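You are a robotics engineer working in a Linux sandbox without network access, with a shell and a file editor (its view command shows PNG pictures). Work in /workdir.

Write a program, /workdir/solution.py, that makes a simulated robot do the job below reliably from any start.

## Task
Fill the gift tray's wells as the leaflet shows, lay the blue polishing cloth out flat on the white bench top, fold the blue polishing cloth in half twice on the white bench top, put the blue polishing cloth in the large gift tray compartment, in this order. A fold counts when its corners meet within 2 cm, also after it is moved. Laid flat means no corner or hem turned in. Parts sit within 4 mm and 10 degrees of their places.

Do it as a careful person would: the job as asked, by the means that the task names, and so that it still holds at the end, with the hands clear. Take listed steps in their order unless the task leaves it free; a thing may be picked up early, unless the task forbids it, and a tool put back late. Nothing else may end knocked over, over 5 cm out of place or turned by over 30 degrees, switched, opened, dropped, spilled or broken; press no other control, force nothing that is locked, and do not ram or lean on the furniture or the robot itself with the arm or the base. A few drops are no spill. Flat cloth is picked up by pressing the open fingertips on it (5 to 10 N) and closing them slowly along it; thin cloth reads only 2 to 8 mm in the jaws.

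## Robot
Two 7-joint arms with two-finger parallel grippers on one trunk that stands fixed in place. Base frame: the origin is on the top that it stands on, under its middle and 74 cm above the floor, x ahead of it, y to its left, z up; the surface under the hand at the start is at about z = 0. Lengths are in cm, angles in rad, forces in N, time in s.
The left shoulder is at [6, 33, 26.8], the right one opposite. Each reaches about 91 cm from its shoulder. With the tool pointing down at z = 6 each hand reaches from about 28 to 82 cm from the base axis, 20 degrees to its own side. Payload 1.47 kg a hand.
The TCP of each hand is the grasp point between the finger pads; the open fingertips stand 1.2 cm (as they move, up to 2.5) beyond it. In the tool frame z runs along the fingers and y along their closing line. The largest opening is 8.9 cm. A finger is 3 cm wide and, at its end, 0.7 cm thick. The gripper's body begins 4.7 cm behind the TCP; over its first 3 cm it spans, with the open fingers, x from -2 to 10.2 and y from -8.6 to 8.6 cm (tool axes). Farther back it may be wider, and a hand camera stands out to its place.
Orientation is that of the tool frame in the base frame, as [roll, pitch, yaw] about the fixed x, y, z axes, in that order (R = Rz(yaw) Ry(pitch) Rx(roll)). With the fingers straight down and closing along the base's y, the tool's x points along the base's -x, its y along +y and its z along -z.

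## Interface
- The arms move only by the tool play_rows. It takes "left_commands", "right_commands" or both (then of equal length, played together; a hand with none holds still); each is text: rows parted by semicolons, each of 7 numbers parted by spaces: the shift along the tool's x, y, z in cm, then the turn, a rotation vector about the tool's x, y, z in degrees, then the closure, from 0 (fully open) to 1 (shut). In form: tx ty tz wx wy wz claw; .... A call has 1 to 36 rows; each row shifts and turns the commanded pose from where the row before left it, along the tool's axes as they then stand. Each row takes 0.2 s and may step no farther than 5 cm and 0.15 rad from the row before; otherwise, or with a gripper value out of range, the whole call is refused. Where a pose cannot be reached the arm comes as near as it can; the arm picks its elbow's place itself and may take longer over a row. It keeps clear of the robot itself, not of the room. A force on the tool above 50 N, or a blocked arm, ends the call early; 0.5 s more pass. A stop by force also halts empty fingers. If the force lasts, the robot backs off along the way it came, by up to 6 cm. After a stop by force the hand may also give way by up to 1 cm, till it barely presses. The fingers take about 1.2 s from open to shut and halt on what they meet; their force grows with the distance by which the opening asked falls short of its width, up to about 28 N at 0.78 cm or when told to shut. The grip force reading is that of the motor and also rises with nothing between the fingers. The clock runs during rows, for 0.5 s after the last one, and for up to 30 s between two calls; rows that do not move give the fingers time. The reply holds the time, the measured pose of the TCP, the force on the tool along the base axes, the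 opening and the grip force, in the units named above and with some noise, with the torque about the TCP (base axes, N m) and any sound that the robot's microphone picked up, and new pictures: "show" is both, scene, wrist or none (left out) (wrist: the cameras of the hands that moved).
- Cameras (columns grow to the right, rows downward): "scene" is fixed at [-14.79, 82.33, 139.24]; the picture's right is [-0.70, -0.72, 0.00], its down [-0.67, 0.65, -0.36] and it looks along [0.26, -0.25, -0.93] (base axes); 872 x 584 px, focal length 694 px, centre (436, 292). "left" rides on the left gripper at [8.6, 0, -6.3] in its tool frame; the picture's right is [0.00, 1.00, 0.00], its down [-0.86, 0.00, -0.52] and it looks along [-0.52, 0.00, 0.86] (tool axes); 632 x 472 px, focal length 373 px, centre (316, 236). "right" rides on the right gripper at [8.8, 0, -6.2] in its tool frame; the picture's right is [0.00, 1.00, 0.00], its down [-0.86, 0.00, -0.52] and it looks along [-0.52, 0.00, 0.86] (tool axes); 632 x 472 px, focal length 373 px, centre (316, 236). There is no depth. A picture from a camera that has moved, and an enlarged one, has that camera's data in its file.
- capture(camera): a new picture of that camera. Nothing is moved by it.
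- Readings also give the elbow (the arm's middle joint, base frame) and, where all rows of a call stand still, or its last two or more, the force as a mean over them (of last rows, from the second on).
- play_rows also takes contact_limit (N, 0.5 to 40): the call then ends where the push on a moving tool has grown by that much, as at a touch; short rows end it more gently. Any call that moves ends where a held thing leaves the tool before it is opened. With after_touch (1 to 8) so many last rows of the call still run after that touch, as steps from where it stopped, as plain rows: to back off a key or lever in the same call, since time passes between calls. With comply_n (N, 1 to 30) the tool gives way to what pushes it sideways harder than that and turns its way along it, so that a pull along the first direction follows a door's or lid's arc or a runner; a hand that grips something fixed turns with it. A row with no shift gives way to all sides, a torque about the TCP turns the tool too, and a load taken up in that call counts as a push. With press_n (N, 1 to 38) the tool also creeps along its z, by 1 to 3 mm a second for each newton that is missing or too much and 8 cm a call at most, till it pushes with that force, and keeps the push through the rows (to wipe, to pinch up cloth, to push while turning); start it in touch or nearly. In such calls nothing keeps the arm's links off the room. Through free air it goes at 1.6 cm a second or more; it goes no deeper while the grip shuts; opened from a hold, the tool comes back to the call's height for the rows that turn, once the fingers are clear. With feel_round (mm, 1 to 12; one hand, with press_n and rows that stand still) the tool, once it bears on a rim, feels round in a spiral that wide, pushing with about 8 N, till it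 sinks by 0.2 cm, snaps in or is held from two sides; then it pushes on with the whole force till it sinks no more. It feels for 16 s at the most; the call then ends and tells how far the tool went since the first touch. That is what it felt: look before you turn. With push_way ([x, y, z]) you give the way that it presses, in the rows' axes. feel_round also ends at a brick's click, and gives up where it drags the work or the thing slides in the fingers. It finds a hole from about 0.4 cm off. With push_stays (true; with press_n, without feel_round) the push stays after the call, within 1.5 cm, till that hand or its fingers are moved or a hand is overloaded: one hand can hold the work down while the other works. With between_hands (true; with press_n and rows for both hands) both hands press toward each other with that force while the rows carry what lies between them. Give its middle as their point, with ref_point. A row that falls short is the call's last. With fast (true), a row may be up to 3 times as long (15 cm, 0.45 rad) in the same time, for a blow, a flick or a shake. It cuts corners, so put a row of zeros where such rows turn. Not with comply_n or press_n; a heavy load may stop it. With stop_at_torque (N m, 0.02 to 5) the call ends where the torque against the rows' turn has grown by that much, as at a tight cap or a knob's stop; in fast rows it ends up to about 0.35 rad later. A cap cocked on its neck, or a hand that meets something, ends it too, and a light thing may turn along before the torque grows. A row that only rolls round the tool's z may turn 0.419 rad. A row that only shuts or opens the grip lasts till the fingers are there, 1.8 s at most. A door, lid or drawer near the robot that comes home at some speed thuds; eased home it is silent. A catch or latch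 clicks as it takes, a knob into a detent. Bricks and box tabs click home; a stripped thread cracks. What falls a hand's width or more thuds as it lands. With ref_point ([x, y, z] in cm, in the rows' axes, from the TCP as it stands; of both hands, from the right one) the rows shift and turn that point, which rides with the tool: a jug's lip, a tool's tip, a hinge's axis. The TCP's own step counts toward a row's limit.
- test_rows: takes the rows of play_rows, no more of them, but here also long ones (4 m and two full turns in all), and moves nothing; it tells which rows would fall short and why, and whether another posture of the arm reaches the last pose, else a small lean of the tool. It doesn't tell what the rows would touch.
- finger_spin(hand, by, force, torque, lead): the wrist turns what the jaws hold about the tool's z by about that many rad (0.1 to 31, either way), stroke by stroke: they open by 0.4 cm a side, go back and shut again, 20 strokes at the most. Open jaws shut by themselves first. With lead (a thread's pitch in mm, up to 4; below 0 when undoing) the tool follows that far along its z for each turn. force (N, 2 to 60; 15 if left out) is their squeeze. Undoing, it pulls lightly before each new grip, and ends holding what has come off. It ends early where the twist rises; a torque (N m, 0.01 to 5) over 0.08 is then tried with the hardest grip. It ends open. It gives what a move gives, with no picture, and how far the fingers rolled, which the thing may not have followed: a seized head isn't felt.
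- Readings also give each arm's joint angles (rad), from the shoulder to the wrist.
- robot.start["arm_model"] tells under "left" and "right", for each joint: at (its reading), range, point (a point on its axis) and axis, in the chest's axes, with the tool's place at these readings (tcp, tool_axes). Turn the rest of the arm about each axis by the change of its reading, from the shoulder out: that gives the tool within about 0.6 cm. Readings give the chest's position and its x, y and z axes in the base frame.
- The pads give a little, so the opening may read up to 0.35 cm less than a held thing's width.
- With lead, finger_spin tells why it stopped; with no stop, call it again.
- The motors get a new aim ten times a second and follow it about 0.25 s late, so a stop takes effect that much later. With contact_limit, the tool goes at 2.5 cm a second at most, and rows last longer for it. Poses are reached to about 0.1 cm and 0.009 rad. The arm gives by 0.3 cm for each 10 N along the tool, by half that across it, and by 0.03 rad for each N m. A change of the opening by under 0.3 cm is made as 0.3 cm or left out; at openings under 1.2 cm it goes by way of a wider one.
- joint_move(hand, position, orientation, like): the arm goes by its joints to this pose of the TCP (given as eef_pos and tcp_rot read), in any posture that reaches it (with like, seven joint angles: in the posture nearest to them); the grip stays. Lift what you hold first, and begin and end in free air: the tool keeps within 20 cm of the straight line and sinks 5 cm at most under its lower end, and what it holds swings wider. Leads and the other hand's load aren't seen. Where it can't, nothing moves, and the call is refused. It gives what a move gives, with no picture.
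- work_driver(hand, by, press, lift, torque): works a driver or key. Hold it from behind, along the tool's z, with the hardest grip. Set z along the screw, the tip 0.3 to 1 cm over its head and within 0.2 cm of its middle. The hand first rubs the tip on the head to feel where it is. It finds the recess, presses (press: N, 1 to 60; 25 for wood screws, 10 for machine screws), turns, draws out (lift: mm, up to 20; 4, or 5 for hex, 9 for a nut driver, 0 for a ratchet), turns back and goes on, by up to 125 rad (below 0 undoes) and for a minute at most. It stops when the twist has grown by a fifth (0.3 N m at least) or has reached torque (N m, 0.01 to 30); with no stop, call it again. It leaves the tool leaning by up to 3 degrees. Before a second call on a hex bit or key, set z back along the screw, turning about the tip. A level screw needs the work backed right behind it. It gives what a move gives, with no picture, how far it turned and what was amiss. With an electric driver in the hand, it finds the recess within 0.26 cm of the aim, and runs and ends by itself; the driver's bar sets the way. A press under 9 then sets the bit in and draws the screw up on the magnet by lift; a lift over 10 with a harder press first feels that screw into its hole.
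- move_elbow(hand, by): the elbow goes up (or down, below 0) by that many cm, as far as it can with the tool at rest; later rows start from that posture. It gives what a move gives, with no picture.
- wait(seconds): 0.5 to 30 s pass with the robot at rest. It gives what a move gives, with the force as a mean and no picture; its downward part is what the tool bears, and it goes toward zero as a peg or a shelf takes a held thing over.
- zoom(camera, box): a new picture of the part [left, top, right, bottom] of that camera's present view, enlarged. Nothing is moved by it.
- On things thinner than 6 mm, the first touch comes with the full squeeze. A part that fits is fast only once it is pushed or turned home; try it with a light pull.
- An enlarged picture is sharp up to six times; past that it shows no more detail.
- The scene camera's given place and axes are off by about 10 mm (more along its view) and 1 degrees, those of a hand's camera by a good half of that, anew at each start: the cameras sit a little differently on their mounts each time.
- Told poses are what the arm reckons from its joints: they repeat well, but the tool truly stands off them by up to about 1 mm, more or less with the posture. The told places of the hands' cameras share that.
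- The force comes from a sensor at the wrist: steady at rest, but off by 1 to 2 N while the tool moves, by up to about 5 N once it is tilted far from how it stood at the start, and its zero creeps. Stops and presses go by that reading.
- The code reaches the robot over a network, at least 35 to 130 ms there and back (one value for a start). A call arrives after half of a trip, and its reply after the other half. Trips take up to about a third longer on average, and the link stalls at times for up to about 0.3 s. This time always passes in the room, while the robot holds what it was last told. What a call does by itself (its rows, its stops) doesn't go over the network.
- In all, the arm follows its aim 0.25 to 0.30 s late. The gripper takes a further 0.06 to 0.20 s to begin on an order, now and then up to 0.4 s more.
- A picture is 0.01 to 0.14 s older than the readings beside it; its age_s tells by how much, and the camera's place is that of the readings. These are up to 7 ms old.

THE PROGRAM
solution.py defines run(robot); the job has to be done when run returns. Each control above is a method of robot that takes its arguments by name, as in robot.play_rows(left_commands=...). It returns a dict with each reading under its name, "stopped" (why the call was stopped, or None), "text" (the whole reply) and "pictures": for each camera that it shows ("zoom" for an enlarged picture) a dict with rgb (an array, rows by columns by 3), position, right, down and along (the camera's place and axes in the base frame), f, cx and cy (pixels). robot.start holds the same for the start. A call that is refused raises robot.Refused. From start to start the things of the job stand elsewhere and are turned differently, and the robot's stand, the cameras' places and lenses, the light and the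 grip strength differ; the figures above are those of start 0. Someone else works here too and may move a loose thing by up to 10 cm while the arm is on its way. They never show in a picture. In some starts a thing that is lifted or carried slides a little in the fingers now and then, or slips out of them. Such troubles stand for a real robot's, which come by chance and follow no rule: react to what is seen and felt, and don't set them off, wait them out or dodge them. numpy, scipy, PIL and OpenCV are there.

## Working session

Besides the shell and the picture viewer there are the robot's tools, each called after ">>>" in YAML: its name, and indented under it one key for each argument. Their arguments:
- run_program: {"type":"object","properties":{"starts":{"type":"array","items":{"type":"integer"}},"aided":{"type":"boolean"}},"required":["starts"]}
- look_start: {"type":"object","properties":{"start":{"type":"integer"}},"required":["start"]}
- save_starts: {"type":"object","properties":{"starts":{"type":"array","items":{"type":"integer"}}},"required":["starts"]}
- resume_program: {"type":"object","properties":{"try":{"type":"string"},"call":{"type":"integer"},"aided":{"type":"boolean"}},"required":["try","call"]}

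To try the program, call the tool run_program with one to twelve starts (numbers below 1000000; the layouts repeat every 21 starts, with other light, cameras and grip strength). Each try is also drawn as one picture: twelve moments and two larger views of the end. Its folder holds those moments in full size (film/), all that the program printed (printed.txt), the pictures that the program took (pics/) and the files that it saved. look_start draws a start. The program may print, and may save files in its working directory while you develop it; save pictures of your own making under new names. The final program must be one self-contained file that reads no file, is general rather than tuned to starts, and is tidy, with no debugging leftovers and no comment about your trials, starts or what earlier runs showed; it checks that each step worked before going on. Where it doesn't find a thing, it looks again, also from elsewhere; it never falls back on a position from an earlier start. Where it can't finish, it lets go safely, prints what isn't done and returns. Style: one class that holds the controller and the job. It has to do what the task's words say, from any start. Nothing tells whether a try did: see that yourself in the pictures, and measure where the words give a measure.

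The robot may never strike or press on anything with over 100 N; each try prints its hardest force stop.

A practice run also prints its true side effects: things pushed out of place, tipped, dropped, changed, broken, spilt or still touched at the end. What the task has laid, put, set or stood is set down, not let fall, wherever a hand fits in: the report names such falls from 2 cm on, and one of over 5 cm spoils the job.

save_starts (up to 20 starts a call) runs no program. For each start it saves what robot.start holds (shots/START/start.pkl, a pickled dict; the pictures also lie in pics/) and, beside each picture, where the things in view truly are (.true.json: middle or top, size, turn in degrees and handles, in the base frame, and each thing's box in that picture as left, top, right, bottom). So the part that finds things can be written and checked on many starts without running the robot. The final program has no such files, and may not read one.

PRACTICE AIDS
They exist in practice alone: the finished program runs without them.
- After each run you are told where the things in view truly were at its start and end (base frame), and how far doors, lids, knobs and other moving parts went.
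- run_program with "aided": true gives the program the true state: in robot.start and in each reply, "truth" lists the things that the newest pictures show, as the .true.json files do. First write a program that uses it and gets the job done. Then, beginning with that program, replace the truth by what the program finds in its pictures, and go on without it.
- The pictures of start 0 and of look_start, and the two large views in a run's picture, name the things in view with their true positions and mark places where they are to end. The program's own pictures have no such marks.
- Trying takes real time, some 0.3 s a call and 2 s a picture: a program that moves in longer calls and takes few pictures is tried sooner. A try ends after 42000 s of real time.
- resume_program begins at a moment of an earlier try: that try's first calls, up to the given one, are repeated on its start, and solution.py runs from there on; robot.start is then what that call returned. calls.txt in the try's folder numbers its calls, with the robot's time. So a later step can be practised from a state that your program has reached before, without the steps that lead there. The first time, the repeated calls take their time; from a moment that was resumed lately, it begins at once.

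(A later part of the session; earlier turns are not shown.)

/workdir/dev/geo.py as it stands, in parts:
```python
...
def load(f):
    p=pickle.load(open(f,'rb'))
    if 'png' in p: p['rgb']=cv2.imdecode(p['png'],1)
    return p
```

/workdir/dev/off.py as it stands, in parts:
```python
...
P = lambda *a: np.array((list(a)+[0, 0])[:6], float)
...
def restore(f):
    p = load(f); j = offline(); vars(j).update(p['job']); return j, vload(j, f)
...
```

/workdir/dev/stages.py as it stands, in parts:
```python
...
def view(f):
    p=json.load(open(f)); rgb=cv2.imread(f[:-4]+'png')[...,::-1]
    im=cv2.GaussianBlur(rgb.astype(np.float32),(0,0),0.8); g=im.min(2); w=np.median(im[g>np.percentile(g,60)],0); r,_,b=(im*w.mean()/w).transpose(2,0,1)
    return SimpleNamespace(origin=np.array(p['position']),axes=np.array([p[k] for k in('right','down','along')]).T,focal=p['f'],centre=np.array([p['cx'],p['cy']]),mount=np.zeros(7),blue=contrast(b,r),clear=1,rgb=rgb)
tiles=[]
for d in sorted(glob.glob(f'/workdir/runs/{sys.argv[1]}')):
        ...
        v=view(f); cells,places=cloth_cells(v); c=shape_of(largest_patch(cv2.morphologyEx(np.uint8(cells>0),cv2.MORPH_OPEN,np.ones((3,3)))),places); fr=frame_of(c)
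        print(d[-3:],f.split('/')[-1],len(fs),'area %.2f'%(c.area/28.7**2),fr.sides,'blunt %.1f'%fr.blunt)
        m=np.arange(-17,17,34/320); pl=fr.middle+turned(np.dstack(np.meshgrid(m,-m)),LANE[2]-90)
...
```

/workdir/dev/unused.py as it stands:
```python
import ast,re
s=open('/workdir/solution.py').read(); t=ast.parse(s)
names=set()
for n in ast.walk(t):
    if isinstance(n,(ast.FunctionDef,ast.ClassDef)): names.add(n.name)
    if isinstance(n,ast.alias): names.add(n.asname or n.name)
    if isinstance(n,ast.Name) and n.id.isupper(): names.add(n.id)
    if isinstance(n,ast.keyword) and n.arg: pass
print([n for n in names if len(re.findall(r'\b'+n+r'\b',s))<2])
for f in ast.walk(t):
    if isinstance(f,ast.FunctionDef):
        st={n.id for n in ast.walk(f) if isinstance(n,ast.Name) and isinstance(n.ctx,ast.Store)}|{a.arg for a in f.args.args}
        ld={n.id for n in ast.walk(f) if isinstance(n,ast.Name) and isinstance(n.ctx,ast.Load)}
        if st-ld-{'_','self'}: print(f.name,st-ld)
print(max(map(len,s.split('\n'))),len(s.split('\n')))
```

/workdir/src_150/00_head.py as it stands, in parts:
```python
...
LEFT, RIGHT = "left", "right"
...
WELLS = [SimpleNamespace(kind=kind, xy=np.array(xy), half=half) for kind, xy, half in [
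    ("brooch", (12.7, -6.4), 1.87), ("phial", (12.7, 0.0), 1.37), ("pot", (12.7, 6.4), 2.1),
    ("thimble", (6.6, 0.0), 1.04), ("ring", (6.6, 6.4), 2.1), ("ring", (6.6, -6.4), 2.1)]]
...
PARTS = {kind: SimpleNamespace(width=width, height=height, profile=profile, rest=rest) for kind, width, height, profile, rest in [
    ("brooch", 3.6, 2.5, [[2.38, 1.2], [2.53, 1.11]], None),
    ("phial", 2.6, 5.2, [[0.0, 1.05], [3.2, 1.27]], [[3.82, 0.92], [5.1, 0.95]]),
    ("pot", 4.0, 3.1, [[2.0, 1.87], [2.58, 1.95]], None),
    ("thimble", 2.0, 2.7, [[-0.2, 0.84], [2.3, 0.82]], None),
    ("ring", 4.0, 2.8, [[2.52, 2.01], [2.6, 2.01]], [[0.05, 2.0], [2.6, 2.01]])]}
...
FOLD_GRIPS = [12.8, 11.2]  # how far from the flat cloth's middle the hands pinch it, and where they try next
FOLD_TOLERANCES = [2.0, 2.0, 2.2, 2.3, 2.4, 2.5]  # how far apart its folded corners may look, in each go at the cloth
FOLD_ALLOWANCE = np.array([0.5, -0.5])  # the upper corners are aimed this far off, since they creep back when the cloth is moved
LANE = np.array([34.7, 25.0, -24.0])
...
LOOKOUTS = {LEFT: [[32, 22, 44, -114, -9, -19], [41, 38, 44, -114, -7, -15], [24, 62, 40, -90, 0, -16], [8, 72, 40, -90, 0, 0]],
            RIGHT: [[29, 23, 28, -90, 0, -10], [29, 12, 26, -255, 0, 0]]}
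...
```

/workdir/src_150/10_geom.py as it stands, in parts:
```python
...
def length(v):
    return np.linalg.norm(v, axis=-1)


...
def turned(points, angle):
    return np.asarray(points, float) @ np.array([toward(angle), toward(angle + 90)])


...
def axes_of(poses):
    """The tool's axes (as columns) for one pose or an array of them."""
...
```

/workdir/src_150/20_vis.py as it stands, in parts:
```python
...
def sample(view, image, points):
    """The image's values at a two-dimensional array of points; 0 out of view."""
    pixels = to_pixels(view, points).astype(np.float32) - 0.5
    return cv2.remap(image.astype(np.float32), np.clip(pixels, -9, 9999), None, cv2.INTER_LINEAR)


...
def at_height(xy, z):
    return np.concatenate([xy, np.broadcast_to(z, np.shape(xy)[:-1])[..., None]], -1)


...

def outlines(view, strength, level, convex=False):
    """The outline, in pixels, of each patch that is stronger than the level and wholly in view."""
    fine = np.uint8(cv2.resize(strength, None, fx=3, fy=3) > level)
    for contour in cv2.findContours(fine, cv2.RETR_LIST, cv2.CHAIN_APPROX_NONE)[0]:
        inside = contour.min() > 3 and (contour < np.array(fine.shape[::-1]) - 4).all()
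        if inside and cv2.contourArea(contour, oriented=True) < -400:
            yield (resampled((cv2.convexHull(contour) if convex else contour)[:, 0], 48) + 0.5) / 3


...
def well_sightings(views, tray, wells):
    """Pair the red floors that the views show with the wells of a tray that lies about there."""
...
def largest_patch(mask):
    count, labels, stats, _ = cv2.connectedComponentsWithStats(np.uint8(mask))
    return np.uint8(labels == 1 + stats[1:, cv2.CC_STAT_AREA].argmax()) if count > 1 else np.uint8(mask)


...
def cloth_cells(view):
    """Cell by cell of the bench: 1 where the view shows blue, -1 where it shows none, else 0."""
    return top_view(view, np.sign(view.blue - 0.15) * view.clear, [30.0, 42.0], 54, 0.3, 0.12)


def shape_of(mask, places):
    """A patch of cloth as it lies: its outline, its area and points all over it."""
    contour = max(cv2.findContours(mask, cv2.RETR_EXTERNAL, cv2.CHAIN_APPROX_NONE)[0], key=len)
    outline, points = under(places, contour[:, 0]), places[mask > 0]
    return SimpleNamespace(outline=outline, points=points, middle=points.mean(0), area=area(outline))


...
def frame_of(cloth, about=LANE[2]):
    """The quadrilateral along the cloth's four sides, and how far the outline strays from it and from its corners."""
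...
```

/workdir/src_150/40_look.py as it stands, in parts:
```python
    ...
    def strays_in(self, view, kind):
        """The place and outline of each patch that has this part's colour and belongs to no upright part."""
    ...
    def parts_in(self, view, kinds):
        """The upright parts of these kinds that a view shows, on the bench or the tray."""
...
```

View /workdir/tmp/a.png

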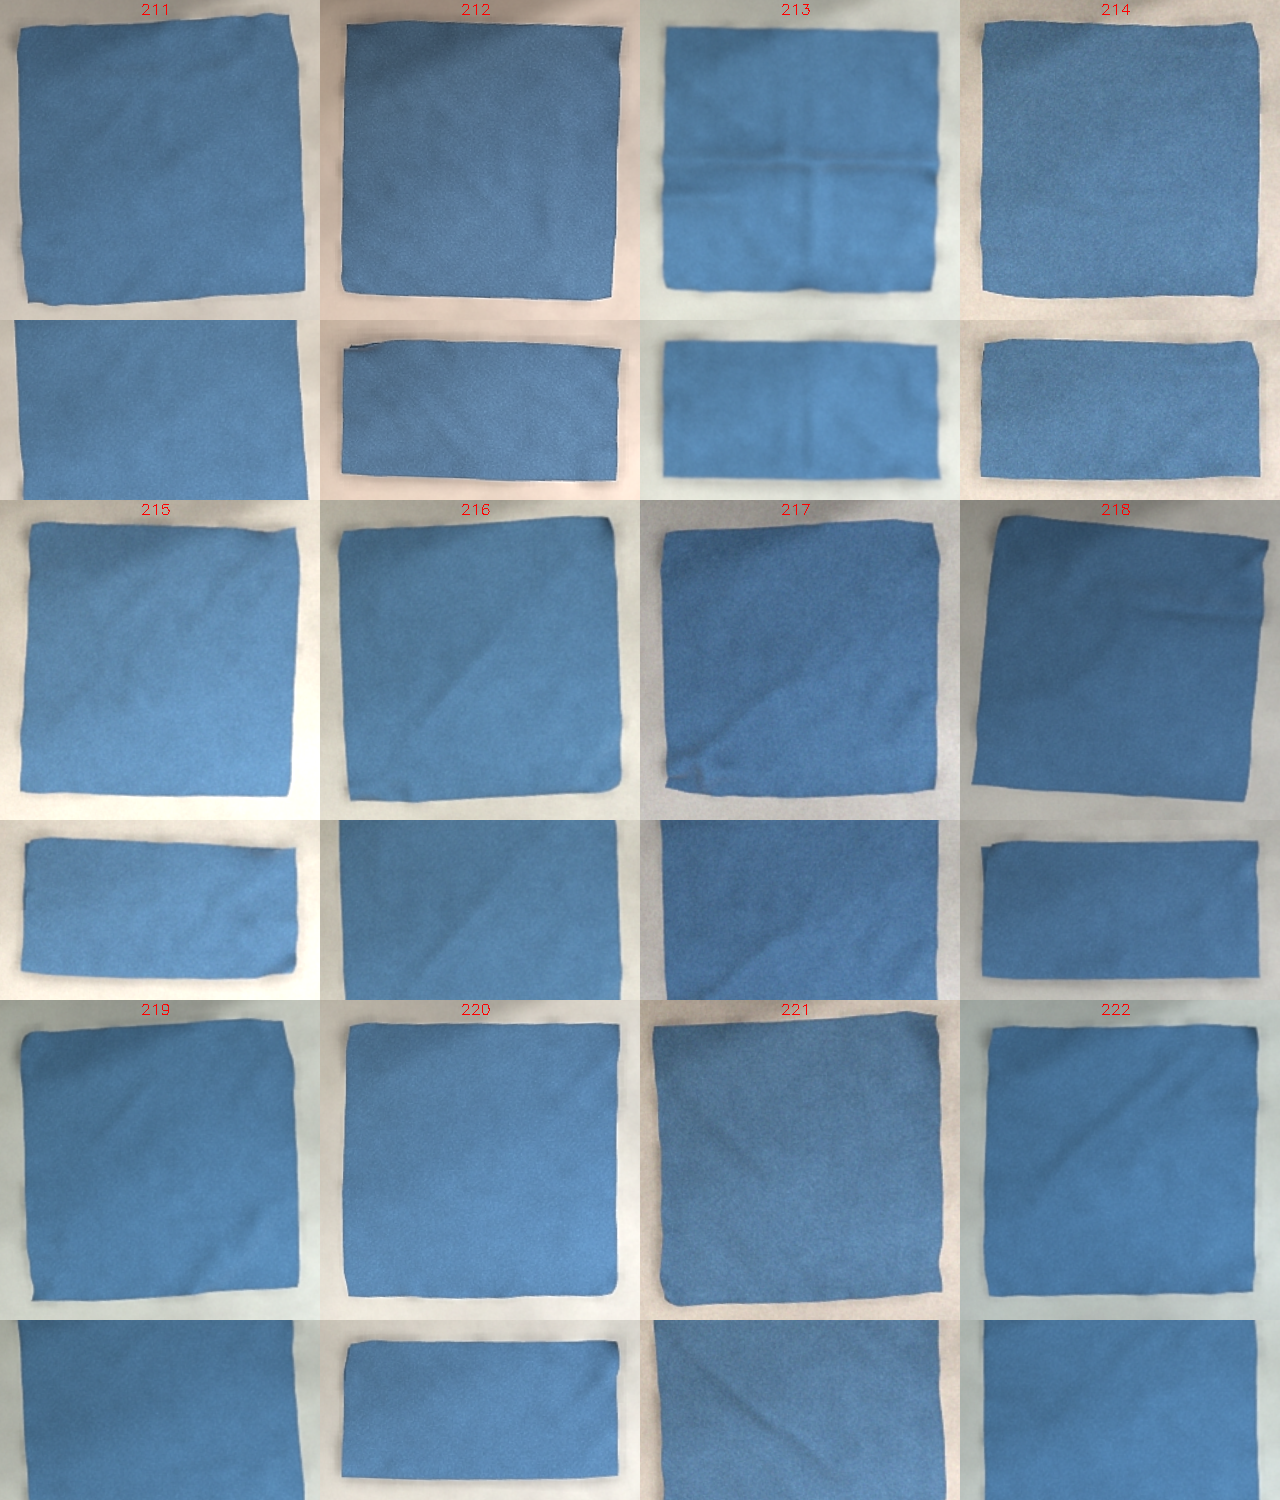

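```bash
cd /workdir && python3 - <<'EOF'
s=open('dev/stages.py').read()
a=s.index("    c0=P("); b=s.index("        print(d[-3:]")
s=s[:a]+'''    cams=np.array([P(*c)[:3]+axes_of(P(*c))@[8.6,0,-6.3] for c in LOOKOUTS[LEFT][:2]]); seq=[]
    for f in fs:
        if length(np.array(json.load(open(f))['position'])-cams).min()>2: continue
        v=view(f); cells,places=cloth_cells(v)
        try: c=shape_of(largest_patch(cv2.morphologyEx(np.uint8(cells>0),cv2.MORPH_OPEN,np.ones((3,3)))),places); seq.append((f,c.area,frame_of(c)))
        except Exception: pass
    strips=[i for i,(f,a,fr) in enumerate(seq) if i and seq[i-1][1]>740 and abs(np.sort(fr.sides)-[14.3,14.3,29,29]).max()<2.5 and fr.stray<2.5]
    print(d[-3:],'folds begun',len(strips)); fs=[x[0] for x in seq[:strips[-1]+1]]
    for f,a,fr in seq[strips[-1]-1:strips[-1]+1]:
        v=view(f); c=SimpleNamespace(area=a)
'''+s[b:]
open('dev/stages.py','w').write(s)
EOF
python3 dev/stages.py '150_*'; cat > tmp/end150.py <<'EOF'
import numpy as np
E={211:([14.2,76.0,-89],[[21.0,69.8],[20.9,76.1],[20.8,82.6],[26.8,82.7],[27.0,76.3],[27.1,69.9]],[[1.6,81.4,.7],[1.4,81.4,.6],[1.4,81.6,1.0],[1.1,81.9,1.1]]),
212:([16.7,78.7,-90],[[23.3,72.2],[23.3,78.6],[23.3,85.1],[29.4,85.0],[29.5,78.6],[29.3,72.2]],[[4.3,72.9,.6],[5.5,71.6,1.3],[4.3,71.7,.6],[4.3,72.5,.6]]),
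213:([24.7,80.4,-92],[[31.1,73.7],[31.3,80.1],[31.4,86.5],[37.6,86.5],[37.3,80.0],[37.2,73.6]],[[11.7,74.4,.7],[13.2,74.4,1.0],[11.9,74.7,.6],[11.8,74.3,.6]]),
214:([17.0,79.7,-86],[[24.1,73.8],[23.6,80.3],[23.1,86.6],[29.1,87.1],[29.7,80.7],[30.1,74.3]],[[3.8,85.1,.6],[4.6,85.5,.6],[4.0,84.7,1.6],[3.5,85.4,1.3]]),
215:([13.6,73.6,-96],[[20.8,79.2],[20.1,72.8],[19.4,66.4],[26.9,78.5],[26.2,72.1],[25.5,65.8]],[[1.1,81.5,.7],[1.1,81.5,.6],[1.1,81.5,1.4],[1.3,82.0,1.3]]),
216:([14.5,67.3,-78],[[19.5,75.0],[20.9,68.6],[22.2,62.5],[25.6,76.1],[26.8,70.0],[28.3,63.7]],[[1.1,71.4,1.2],[1.0,70.6,1.6],[2.2,71.2,1.7],[1.7,71.3,.9]]),
217:([20.7,79.7,-89],[[27.2,86.3],[27.3,79.8],[27.5,73.4],[33.2,86.5],[33.4,80.0],[33.5,73.7]],[[8.8,73.5,.7],[8.4,73.0,.6],[8.7,72.9,1.1],[8.8,73.3,.6]]),
218:([14.2,80.4,-94],[[21.4,86.4],[20.7,79.9],[20.4,73.5],[27.4,85.9],[26.9,79.5],[26.4,73.1]],[[1.1,75.2,.7],[1.5,75.3,.6],[.6,75.1,1.7],[.9,75.1,1.5]]),
219:([15.0,73.9,-75],[[19.8,81.9],[21.4,75.5],[23.0,69.5],[25.6,83.4],[27.3,77.2],[29.0,71.1]],[[1.3,75.9,.7],[1.1,76.4,.6],[1.2,77.3,1.3],[1.1,77.3,1.3]]),
220:([24.9,80.2,-89],[[31.4,86.7],[31.5,80.2],[31.6,73.8],[37.5,86.8],[37.7,80.4],[37.7,74.0]],[[12.2,73.6,1.3],[13.2,74.9,1.2],[13.2,73.3,1.9],[12.9,73.3,1.8]]),
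221:([15.0,78.2,-91],[[21.7,84.5],[21.6,78.1],[21.5,71.6],[27.7,84.4],[27.7,78.0],[27.6,71.6]],[[1.4,72.6,1.2],[2.7,72.1,.6],[2.5,72.5,.6],[3.1,72.2,1.6]]),
222:([14.8,70.1,-89],[[21.5,63.8],[21.3,70.1],[21.3,76.6],[27.4,76.7],[27.5,70.2],[27.5,63.8]],[[2.4,75.9,.9],[2.6,76.3,.6],[2.6,76.0,1.9],[2.5,76.3,1.6]])}
W=np.array([[x,y] for x in(6.6,12.7) for y in(-6.4,0,6.4)])
for k,(t,p,c) in E.items():
    a=np.radians(t[2]+90); w=t[:2]+W@np.array([[np.cos(a),np.sin(a)],[-np.sin(a),np.cos(a)]]); c=np.array(c)
    print(k,'part off %.2f'%np.linalg.norm(np.array(p)[:,None]-w,axis=2).min(1).max(),'gap %.2f'%np.linalg.norm(c[:,None]-c,axis=2).max())
EOF
python3 tmp/end150.py
```

```text
211 folds begun 1
211 351_left.json 7 area 1.07 [29.48 29.63 29.97 29.64] blunt 0.7
211 367_left.json 7 area 0.53 [29.61 14.63 30.22 14.98] blunt 1.2
212 folds begun 1
212 1326_left.json 49 area 1.01 [29.06 28.94 28.64 28.88] blunt 0.6
212 1341_left.json 49 area 0.50 [29.14 14.43 29.05 14.22] blunt 1.1
213 folds begun 1
213 1609_left.json 71 area 0.97 [28.84 27.53 28.82 27.8 ] blunt 0.6
213 1624_left.json 71 area 0.51 [28.84 14.34 29.02 14.34] blunt 0.4
214 folds begun 1
214 414_left.json 12 area 1.02 [29.11 28.33 29.3  29.26] blunt 0.9
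214 429_left.json 12 area 0.51 [29.18 14.01 29.41 14.87] blunt 0.7
215 folds begun 1
215 352_left.json 7 area 0.98 [28.31 28.3  28.45 28.53] blunt 0.6
215 368_left.json 7 area 0.49 [28.67 13.7  29.   14.59] blunt 1.0
216 folds begun 1
216 639_left.json 20 area 1.02 [29.23 29.16 29.1  28.67] blunt 0.8
216 654_left.json 20 area 0.52 [29.23 14.24 29.39 14.75] blunt 1.0
217 folds begun 1
217 322_left.json 7 area 1.03 [29.25 29.6  29.23 28.68] blunt 1.0
217 337_left.json 7 area 0.52 [29.57 14.49 29.57 14.54] blunt 0.8
218 folds begun 1
218 324_left.json 6 area 0.99 [28.8  27.78 28.99 28.85] blunt 0.8
218 340_left.json 6 area 0.51 [28.8  14.3  29.4  14.37] blunt 0.4
219 folds begun 1
219 339_left.json 7 area 0.99 [28.5  28.29 28.98 28.61] blunt 0.8
219 354_left.json 7 area 0.51 [28.47 14.24 29.86 14.47] blunt 0.7
220 folds begun 1
220 424_left.json 13 area 1.00 [28.5  28.71 28.95 28.82] blunt 0.8
220 439_left.json 13 area 0.51 [28.7  14.34 29.15 14.45] blunt 0.7
221 folds begun 2
221 843_left.json 26 area 1.07 [29.77 29.93 29.76 29.44] blunt 0.4
221 857_left.json 26 area 0.54 [29.93 14.78 30.48 14.97] blunt 0.8
222 folds begun 1
222 452_left.json 14 area 1.00 [28.6  28.6  28.93 28.37] blunt 0.6
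222 467_left.json 14 area 0.50 [28.57 13.91 29.14 14.38] blunt 0.8
211 part off 0.14 gap 0.81
212 part off 0.14 gap 1.90
213 part off 0.15 gap 1.53
214 part off 0.18 gap 1.41
215 part off 0.18 gap 0.88
216 part off 0.14 gap 1.35
217 part off 0.20 gap 0.73
218 part off 0.19 gap 1.44
219 part off 0.14 gap 1.54
220 part off 0.12 gap 1.75
221 part off 0.11 gap 1.79
222 part off 0.16 gap 1.33
```

View /workdir/tmp/a.png

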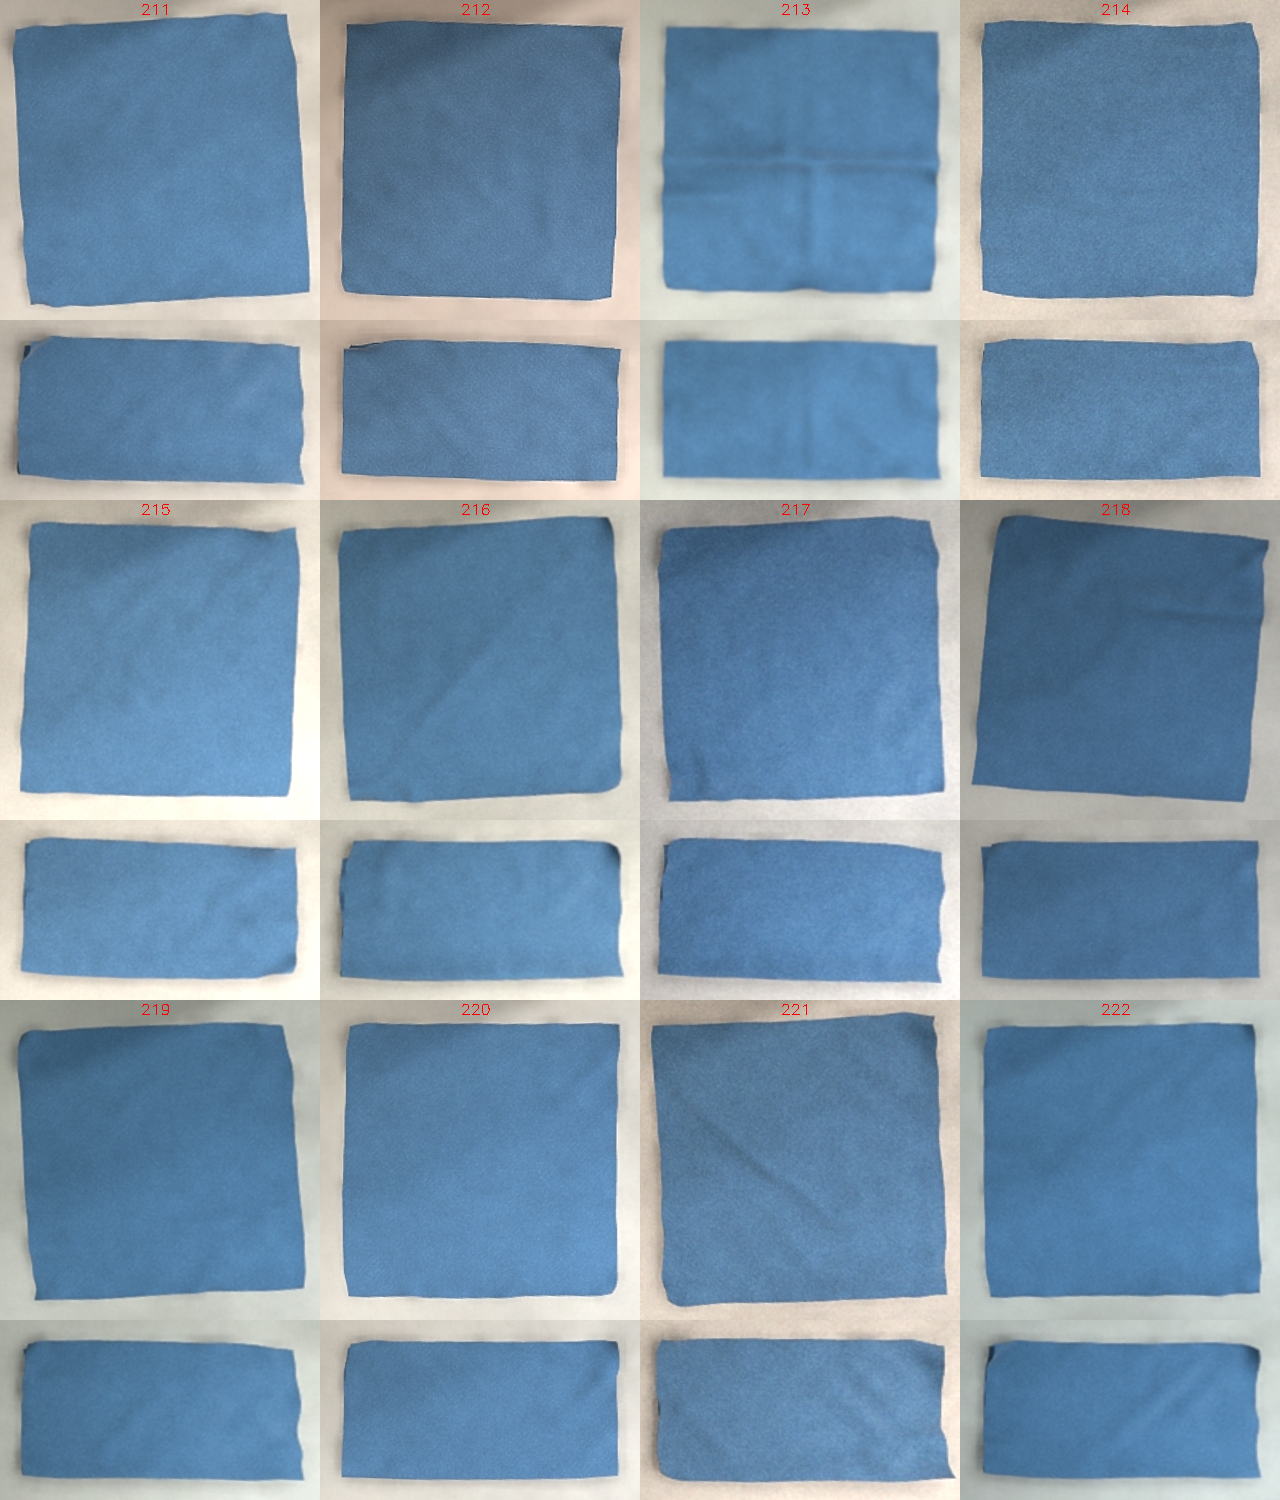

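```bash
cd /workdir && cat > dev/seq.py <<'EOF'
exec(open('/workdir/dev/stages.py').read().split('tiles=[]')[0])
tiles=[]
for d in sys.argv[1:]:
    fs=sorted(glob.glob(f'/workdir/runs/{d}/pics/*left.json'),key=lambda f:int(f.split('/')[-1].split('_')[0])); last=-9
    cams=np.array([P(*c)[:3]+axes_of(P(*c))@[8.6,0,-6.3] for c in LOOKOUTS[LEFT][:2]])
    for f in fs:
        n=int(f.split('/')[-1].split('_')[0])
        if length(np.array(json.load(open(f))['position'])-cams).min()>2 or n<last+6: continue
        last=n; v=view(f); m=np.arange(-23,23,46/128); pl=LANE[:2]+turned(np.dstack(np.meshgrid(m,-m)),LANE[2]-90)
        t=np.uint8(np.clip(1.3*sample(v,v.rgb[...,::-1],at_height(pl,0.3)),0,255)).copy(); cv2.putText(t,str(n),(2,12),0,0.4,(0,0,255),1); tiles.append(t)
    while len(tiles)%12: tiles.append(tiles[0]*0)
cv2.imwrite('/workdir/tmp/a.png',np.vstack([np.hstack(tiles[i:i+12]) for i in range(0,len(tiles),12)]))
EOF
python3 dev/seq.py 150_start212 150_start213
```

```text
(no output)
```

View /workdir/tmp/a.png

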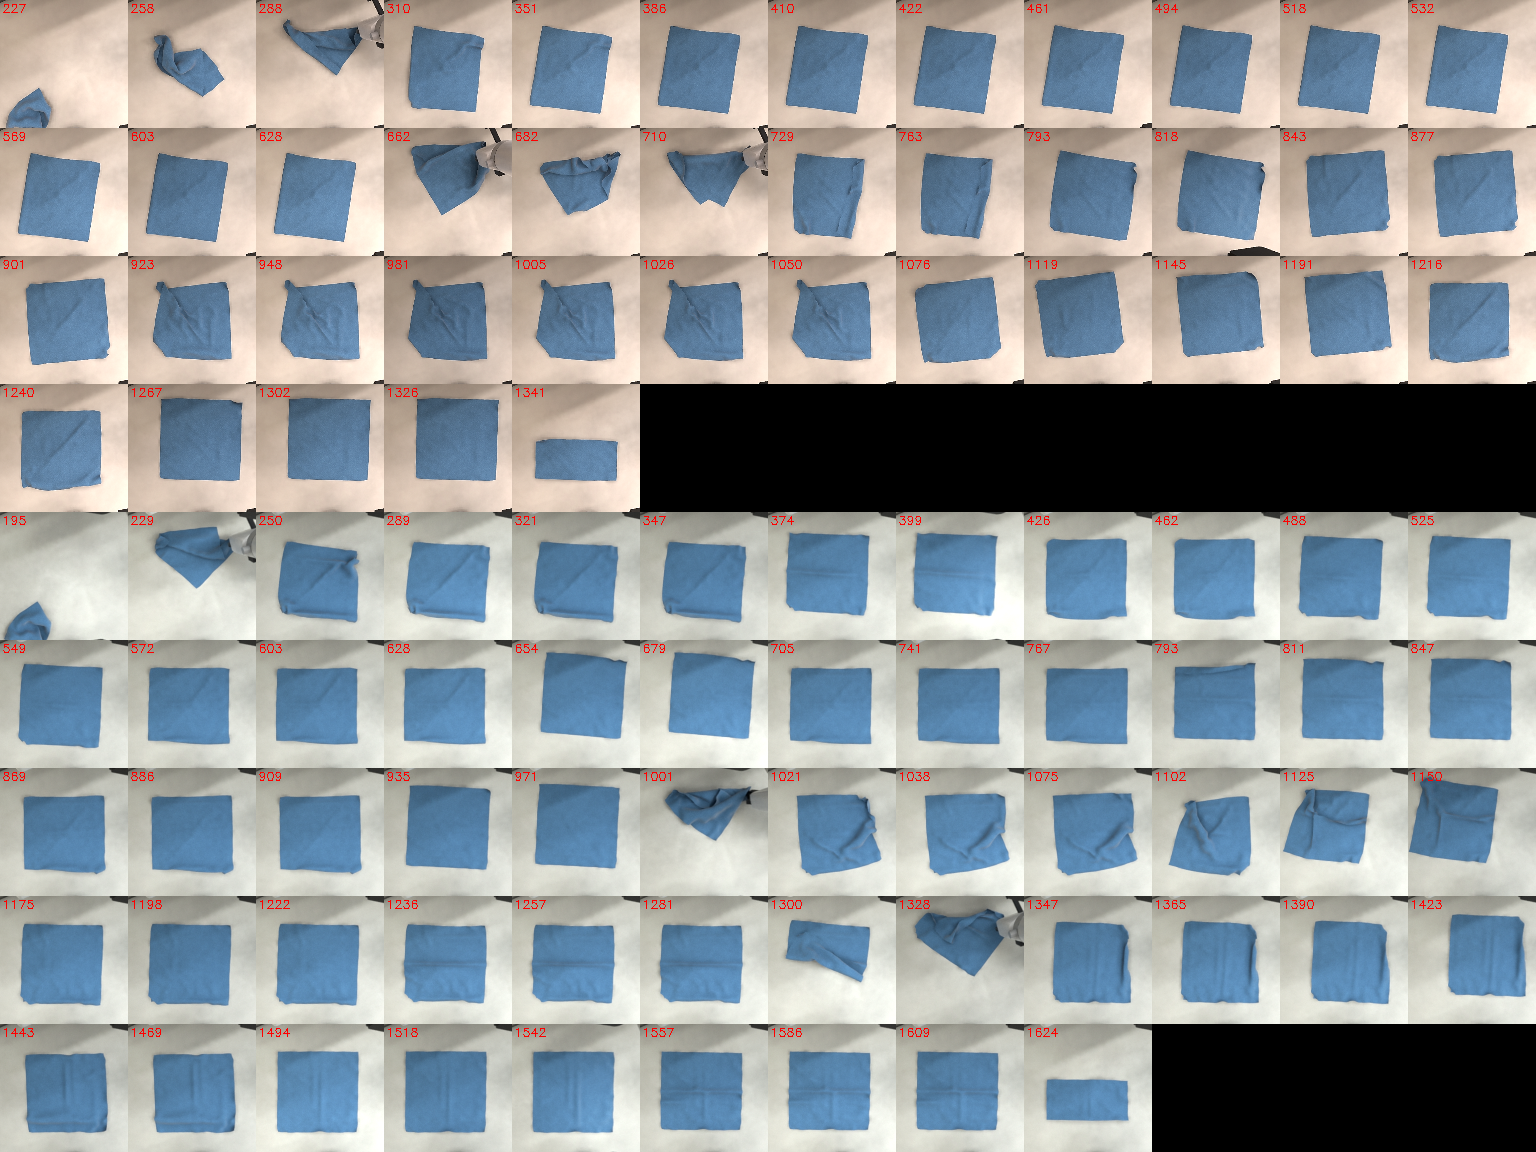

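```bash
cd /workdir && sed -i 's/outlines(view, /outlines(/' src/20_vis.py src/40_look.py && sed -i 's/^FOLD_TOLERANCES = \[2.0, 2.0, 2.2, 2.3, 2.4, 2.5\]/FOLD_TOLERANCES = [2.0, 2.0, 2.2, 2.3, 2.4, 2.5, 2.5, 2.5]/' src/00_head.py && cat src/[0-8]*.py > solution.py && python3 -m py_compile solution.py && diff tmp/clean_150.py solution.py; python3 dev/unused.py; grep -n "truth\|open(\|pickle\|print(\|LOG" solution.py; grep -n "#" solution.py | grep -v -- "-----" | cut -c1-190; python3 - <<'EOF'
exec(open('/workdir/dev/off.py').read())
for n in (74,86):
    j,v=restore('/workdir/runs/147_start134/c%03d.pkl'%n)
    print([(p.kind,p.xy) for p in j.parts_in(v,PARTS)], len(well_sightings([v],j.tray,WELLS)), [len(list(j.strays_in(v,k))) for k in PARTS])
EOF
cp -r src src_151; cp solution.py tmp/clean_151.py
```

```text
73c73
< FOLD_TOLERANCES = [2.0, 2.0, 2.2, 2.3, 2.4, 2.5]  # how far apart its folded corners may look, in each go at the cloth
---
> FOLD_TOLERANCES = [2.0, 2.0, 2.2, 2.3, 2.4, 2.5, 2.5, 2.5]  # how far apart its folded corners may look, in each go at the cloth
263c263
< def outlines(view, strength, level, convex=False):
---
> def outlines(strength, level, convex=False):
343c343
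<         for pixels in outlines(view, view.red, 0.11):
---
>         for pixels in outlines(view.red, 0.11):
789c789
<         patches = outlines(view, *((view.yellow, 0.15) if kind == "ring" else part_colour(view, kind)), convex=True)
---
>         patches = outlines(*((view.yellow, 0.15) if kind == "ring" else part_colour(view, kind)), convex=True)
803c803
<             for pixels in outlines(view, *part_colour(view, kind), convex=kind != "phial"):
---
>             for pixels in outlines(*part_colour(view, kind), convex=kind != "phial"):
['__init__']
150 1676
1669:            print(f"Stopped, because {trouble}. Not done: {'; '.join(STEPS[self.done:])}.")
18:# The robot.
25:ARM_SPHERES = [  # link, centre in that link's frame, radius
33:# The fixed room: walls and the window sill that overhangs the bench.
37:# The leaflet's dark drawings, as [leftward, up its slope] from the middle of its foot.
43:# The tray, in its own frame: x points from the large compartment to the wells.
47:# The leaflet's plan in the order of its steps: the part, its well's middle and half its width.
52:# Each part's size, and the [z, radius] outlines of its coloured piece and of the rest, where that may bound the colour.
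64:# Where the hands wait and look from, and how far aside they go to look again.
70:# The cloth is worked in the lane: the strip of bench, as [x, y, heading], that both hands reach.
72:FOLD_GRIPS = [12.8, 11.2]  # how far from the flat cloth's middle the hands pinch it, and where they try next
73:FOLD_TOLERANCES = [2.0, 2.0, 2.2, 2.3, 2.4, 2.5, 2.5, 2.5]  # how far apart its folded corners may look, in each go at the cloth
74:FOLD_ALLOWANCE = np.array([0.5, -0.5])  # the upper corners are aimed this far off, since they creep back when the cloth is moved
80:# The flat cloth's limits, eased from round to round as handling creases it: what a hem may lack, what the far
81:# and the near corners may lack and how high they may rise, and the least skew, since only one sense can be smoothed out.
82:# The near corners have to be the sharper and lower, since they are drawn over the bench in the fold.
825:        # A glint of gold on a larger part can pass for a thimble.
847:        # The heap of cloth is soft: where nothing else will do, the fingers may brush it.
1019:            hold.leeway = 0.38 if part.floor > 0 else 0.2  # gold mirrors the tray's lining, which shifts the edge seen
[('pot', array([31.51, 32.17])), ('thimble', array([38.72, 29.52]))] 0 [1, 0, 1, 0, 0]
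[('pot', array([26.37, 37.54])), ('thimble', array([38.78, 29.48]))] 0 [1, 1, 1, 0, 0]
```

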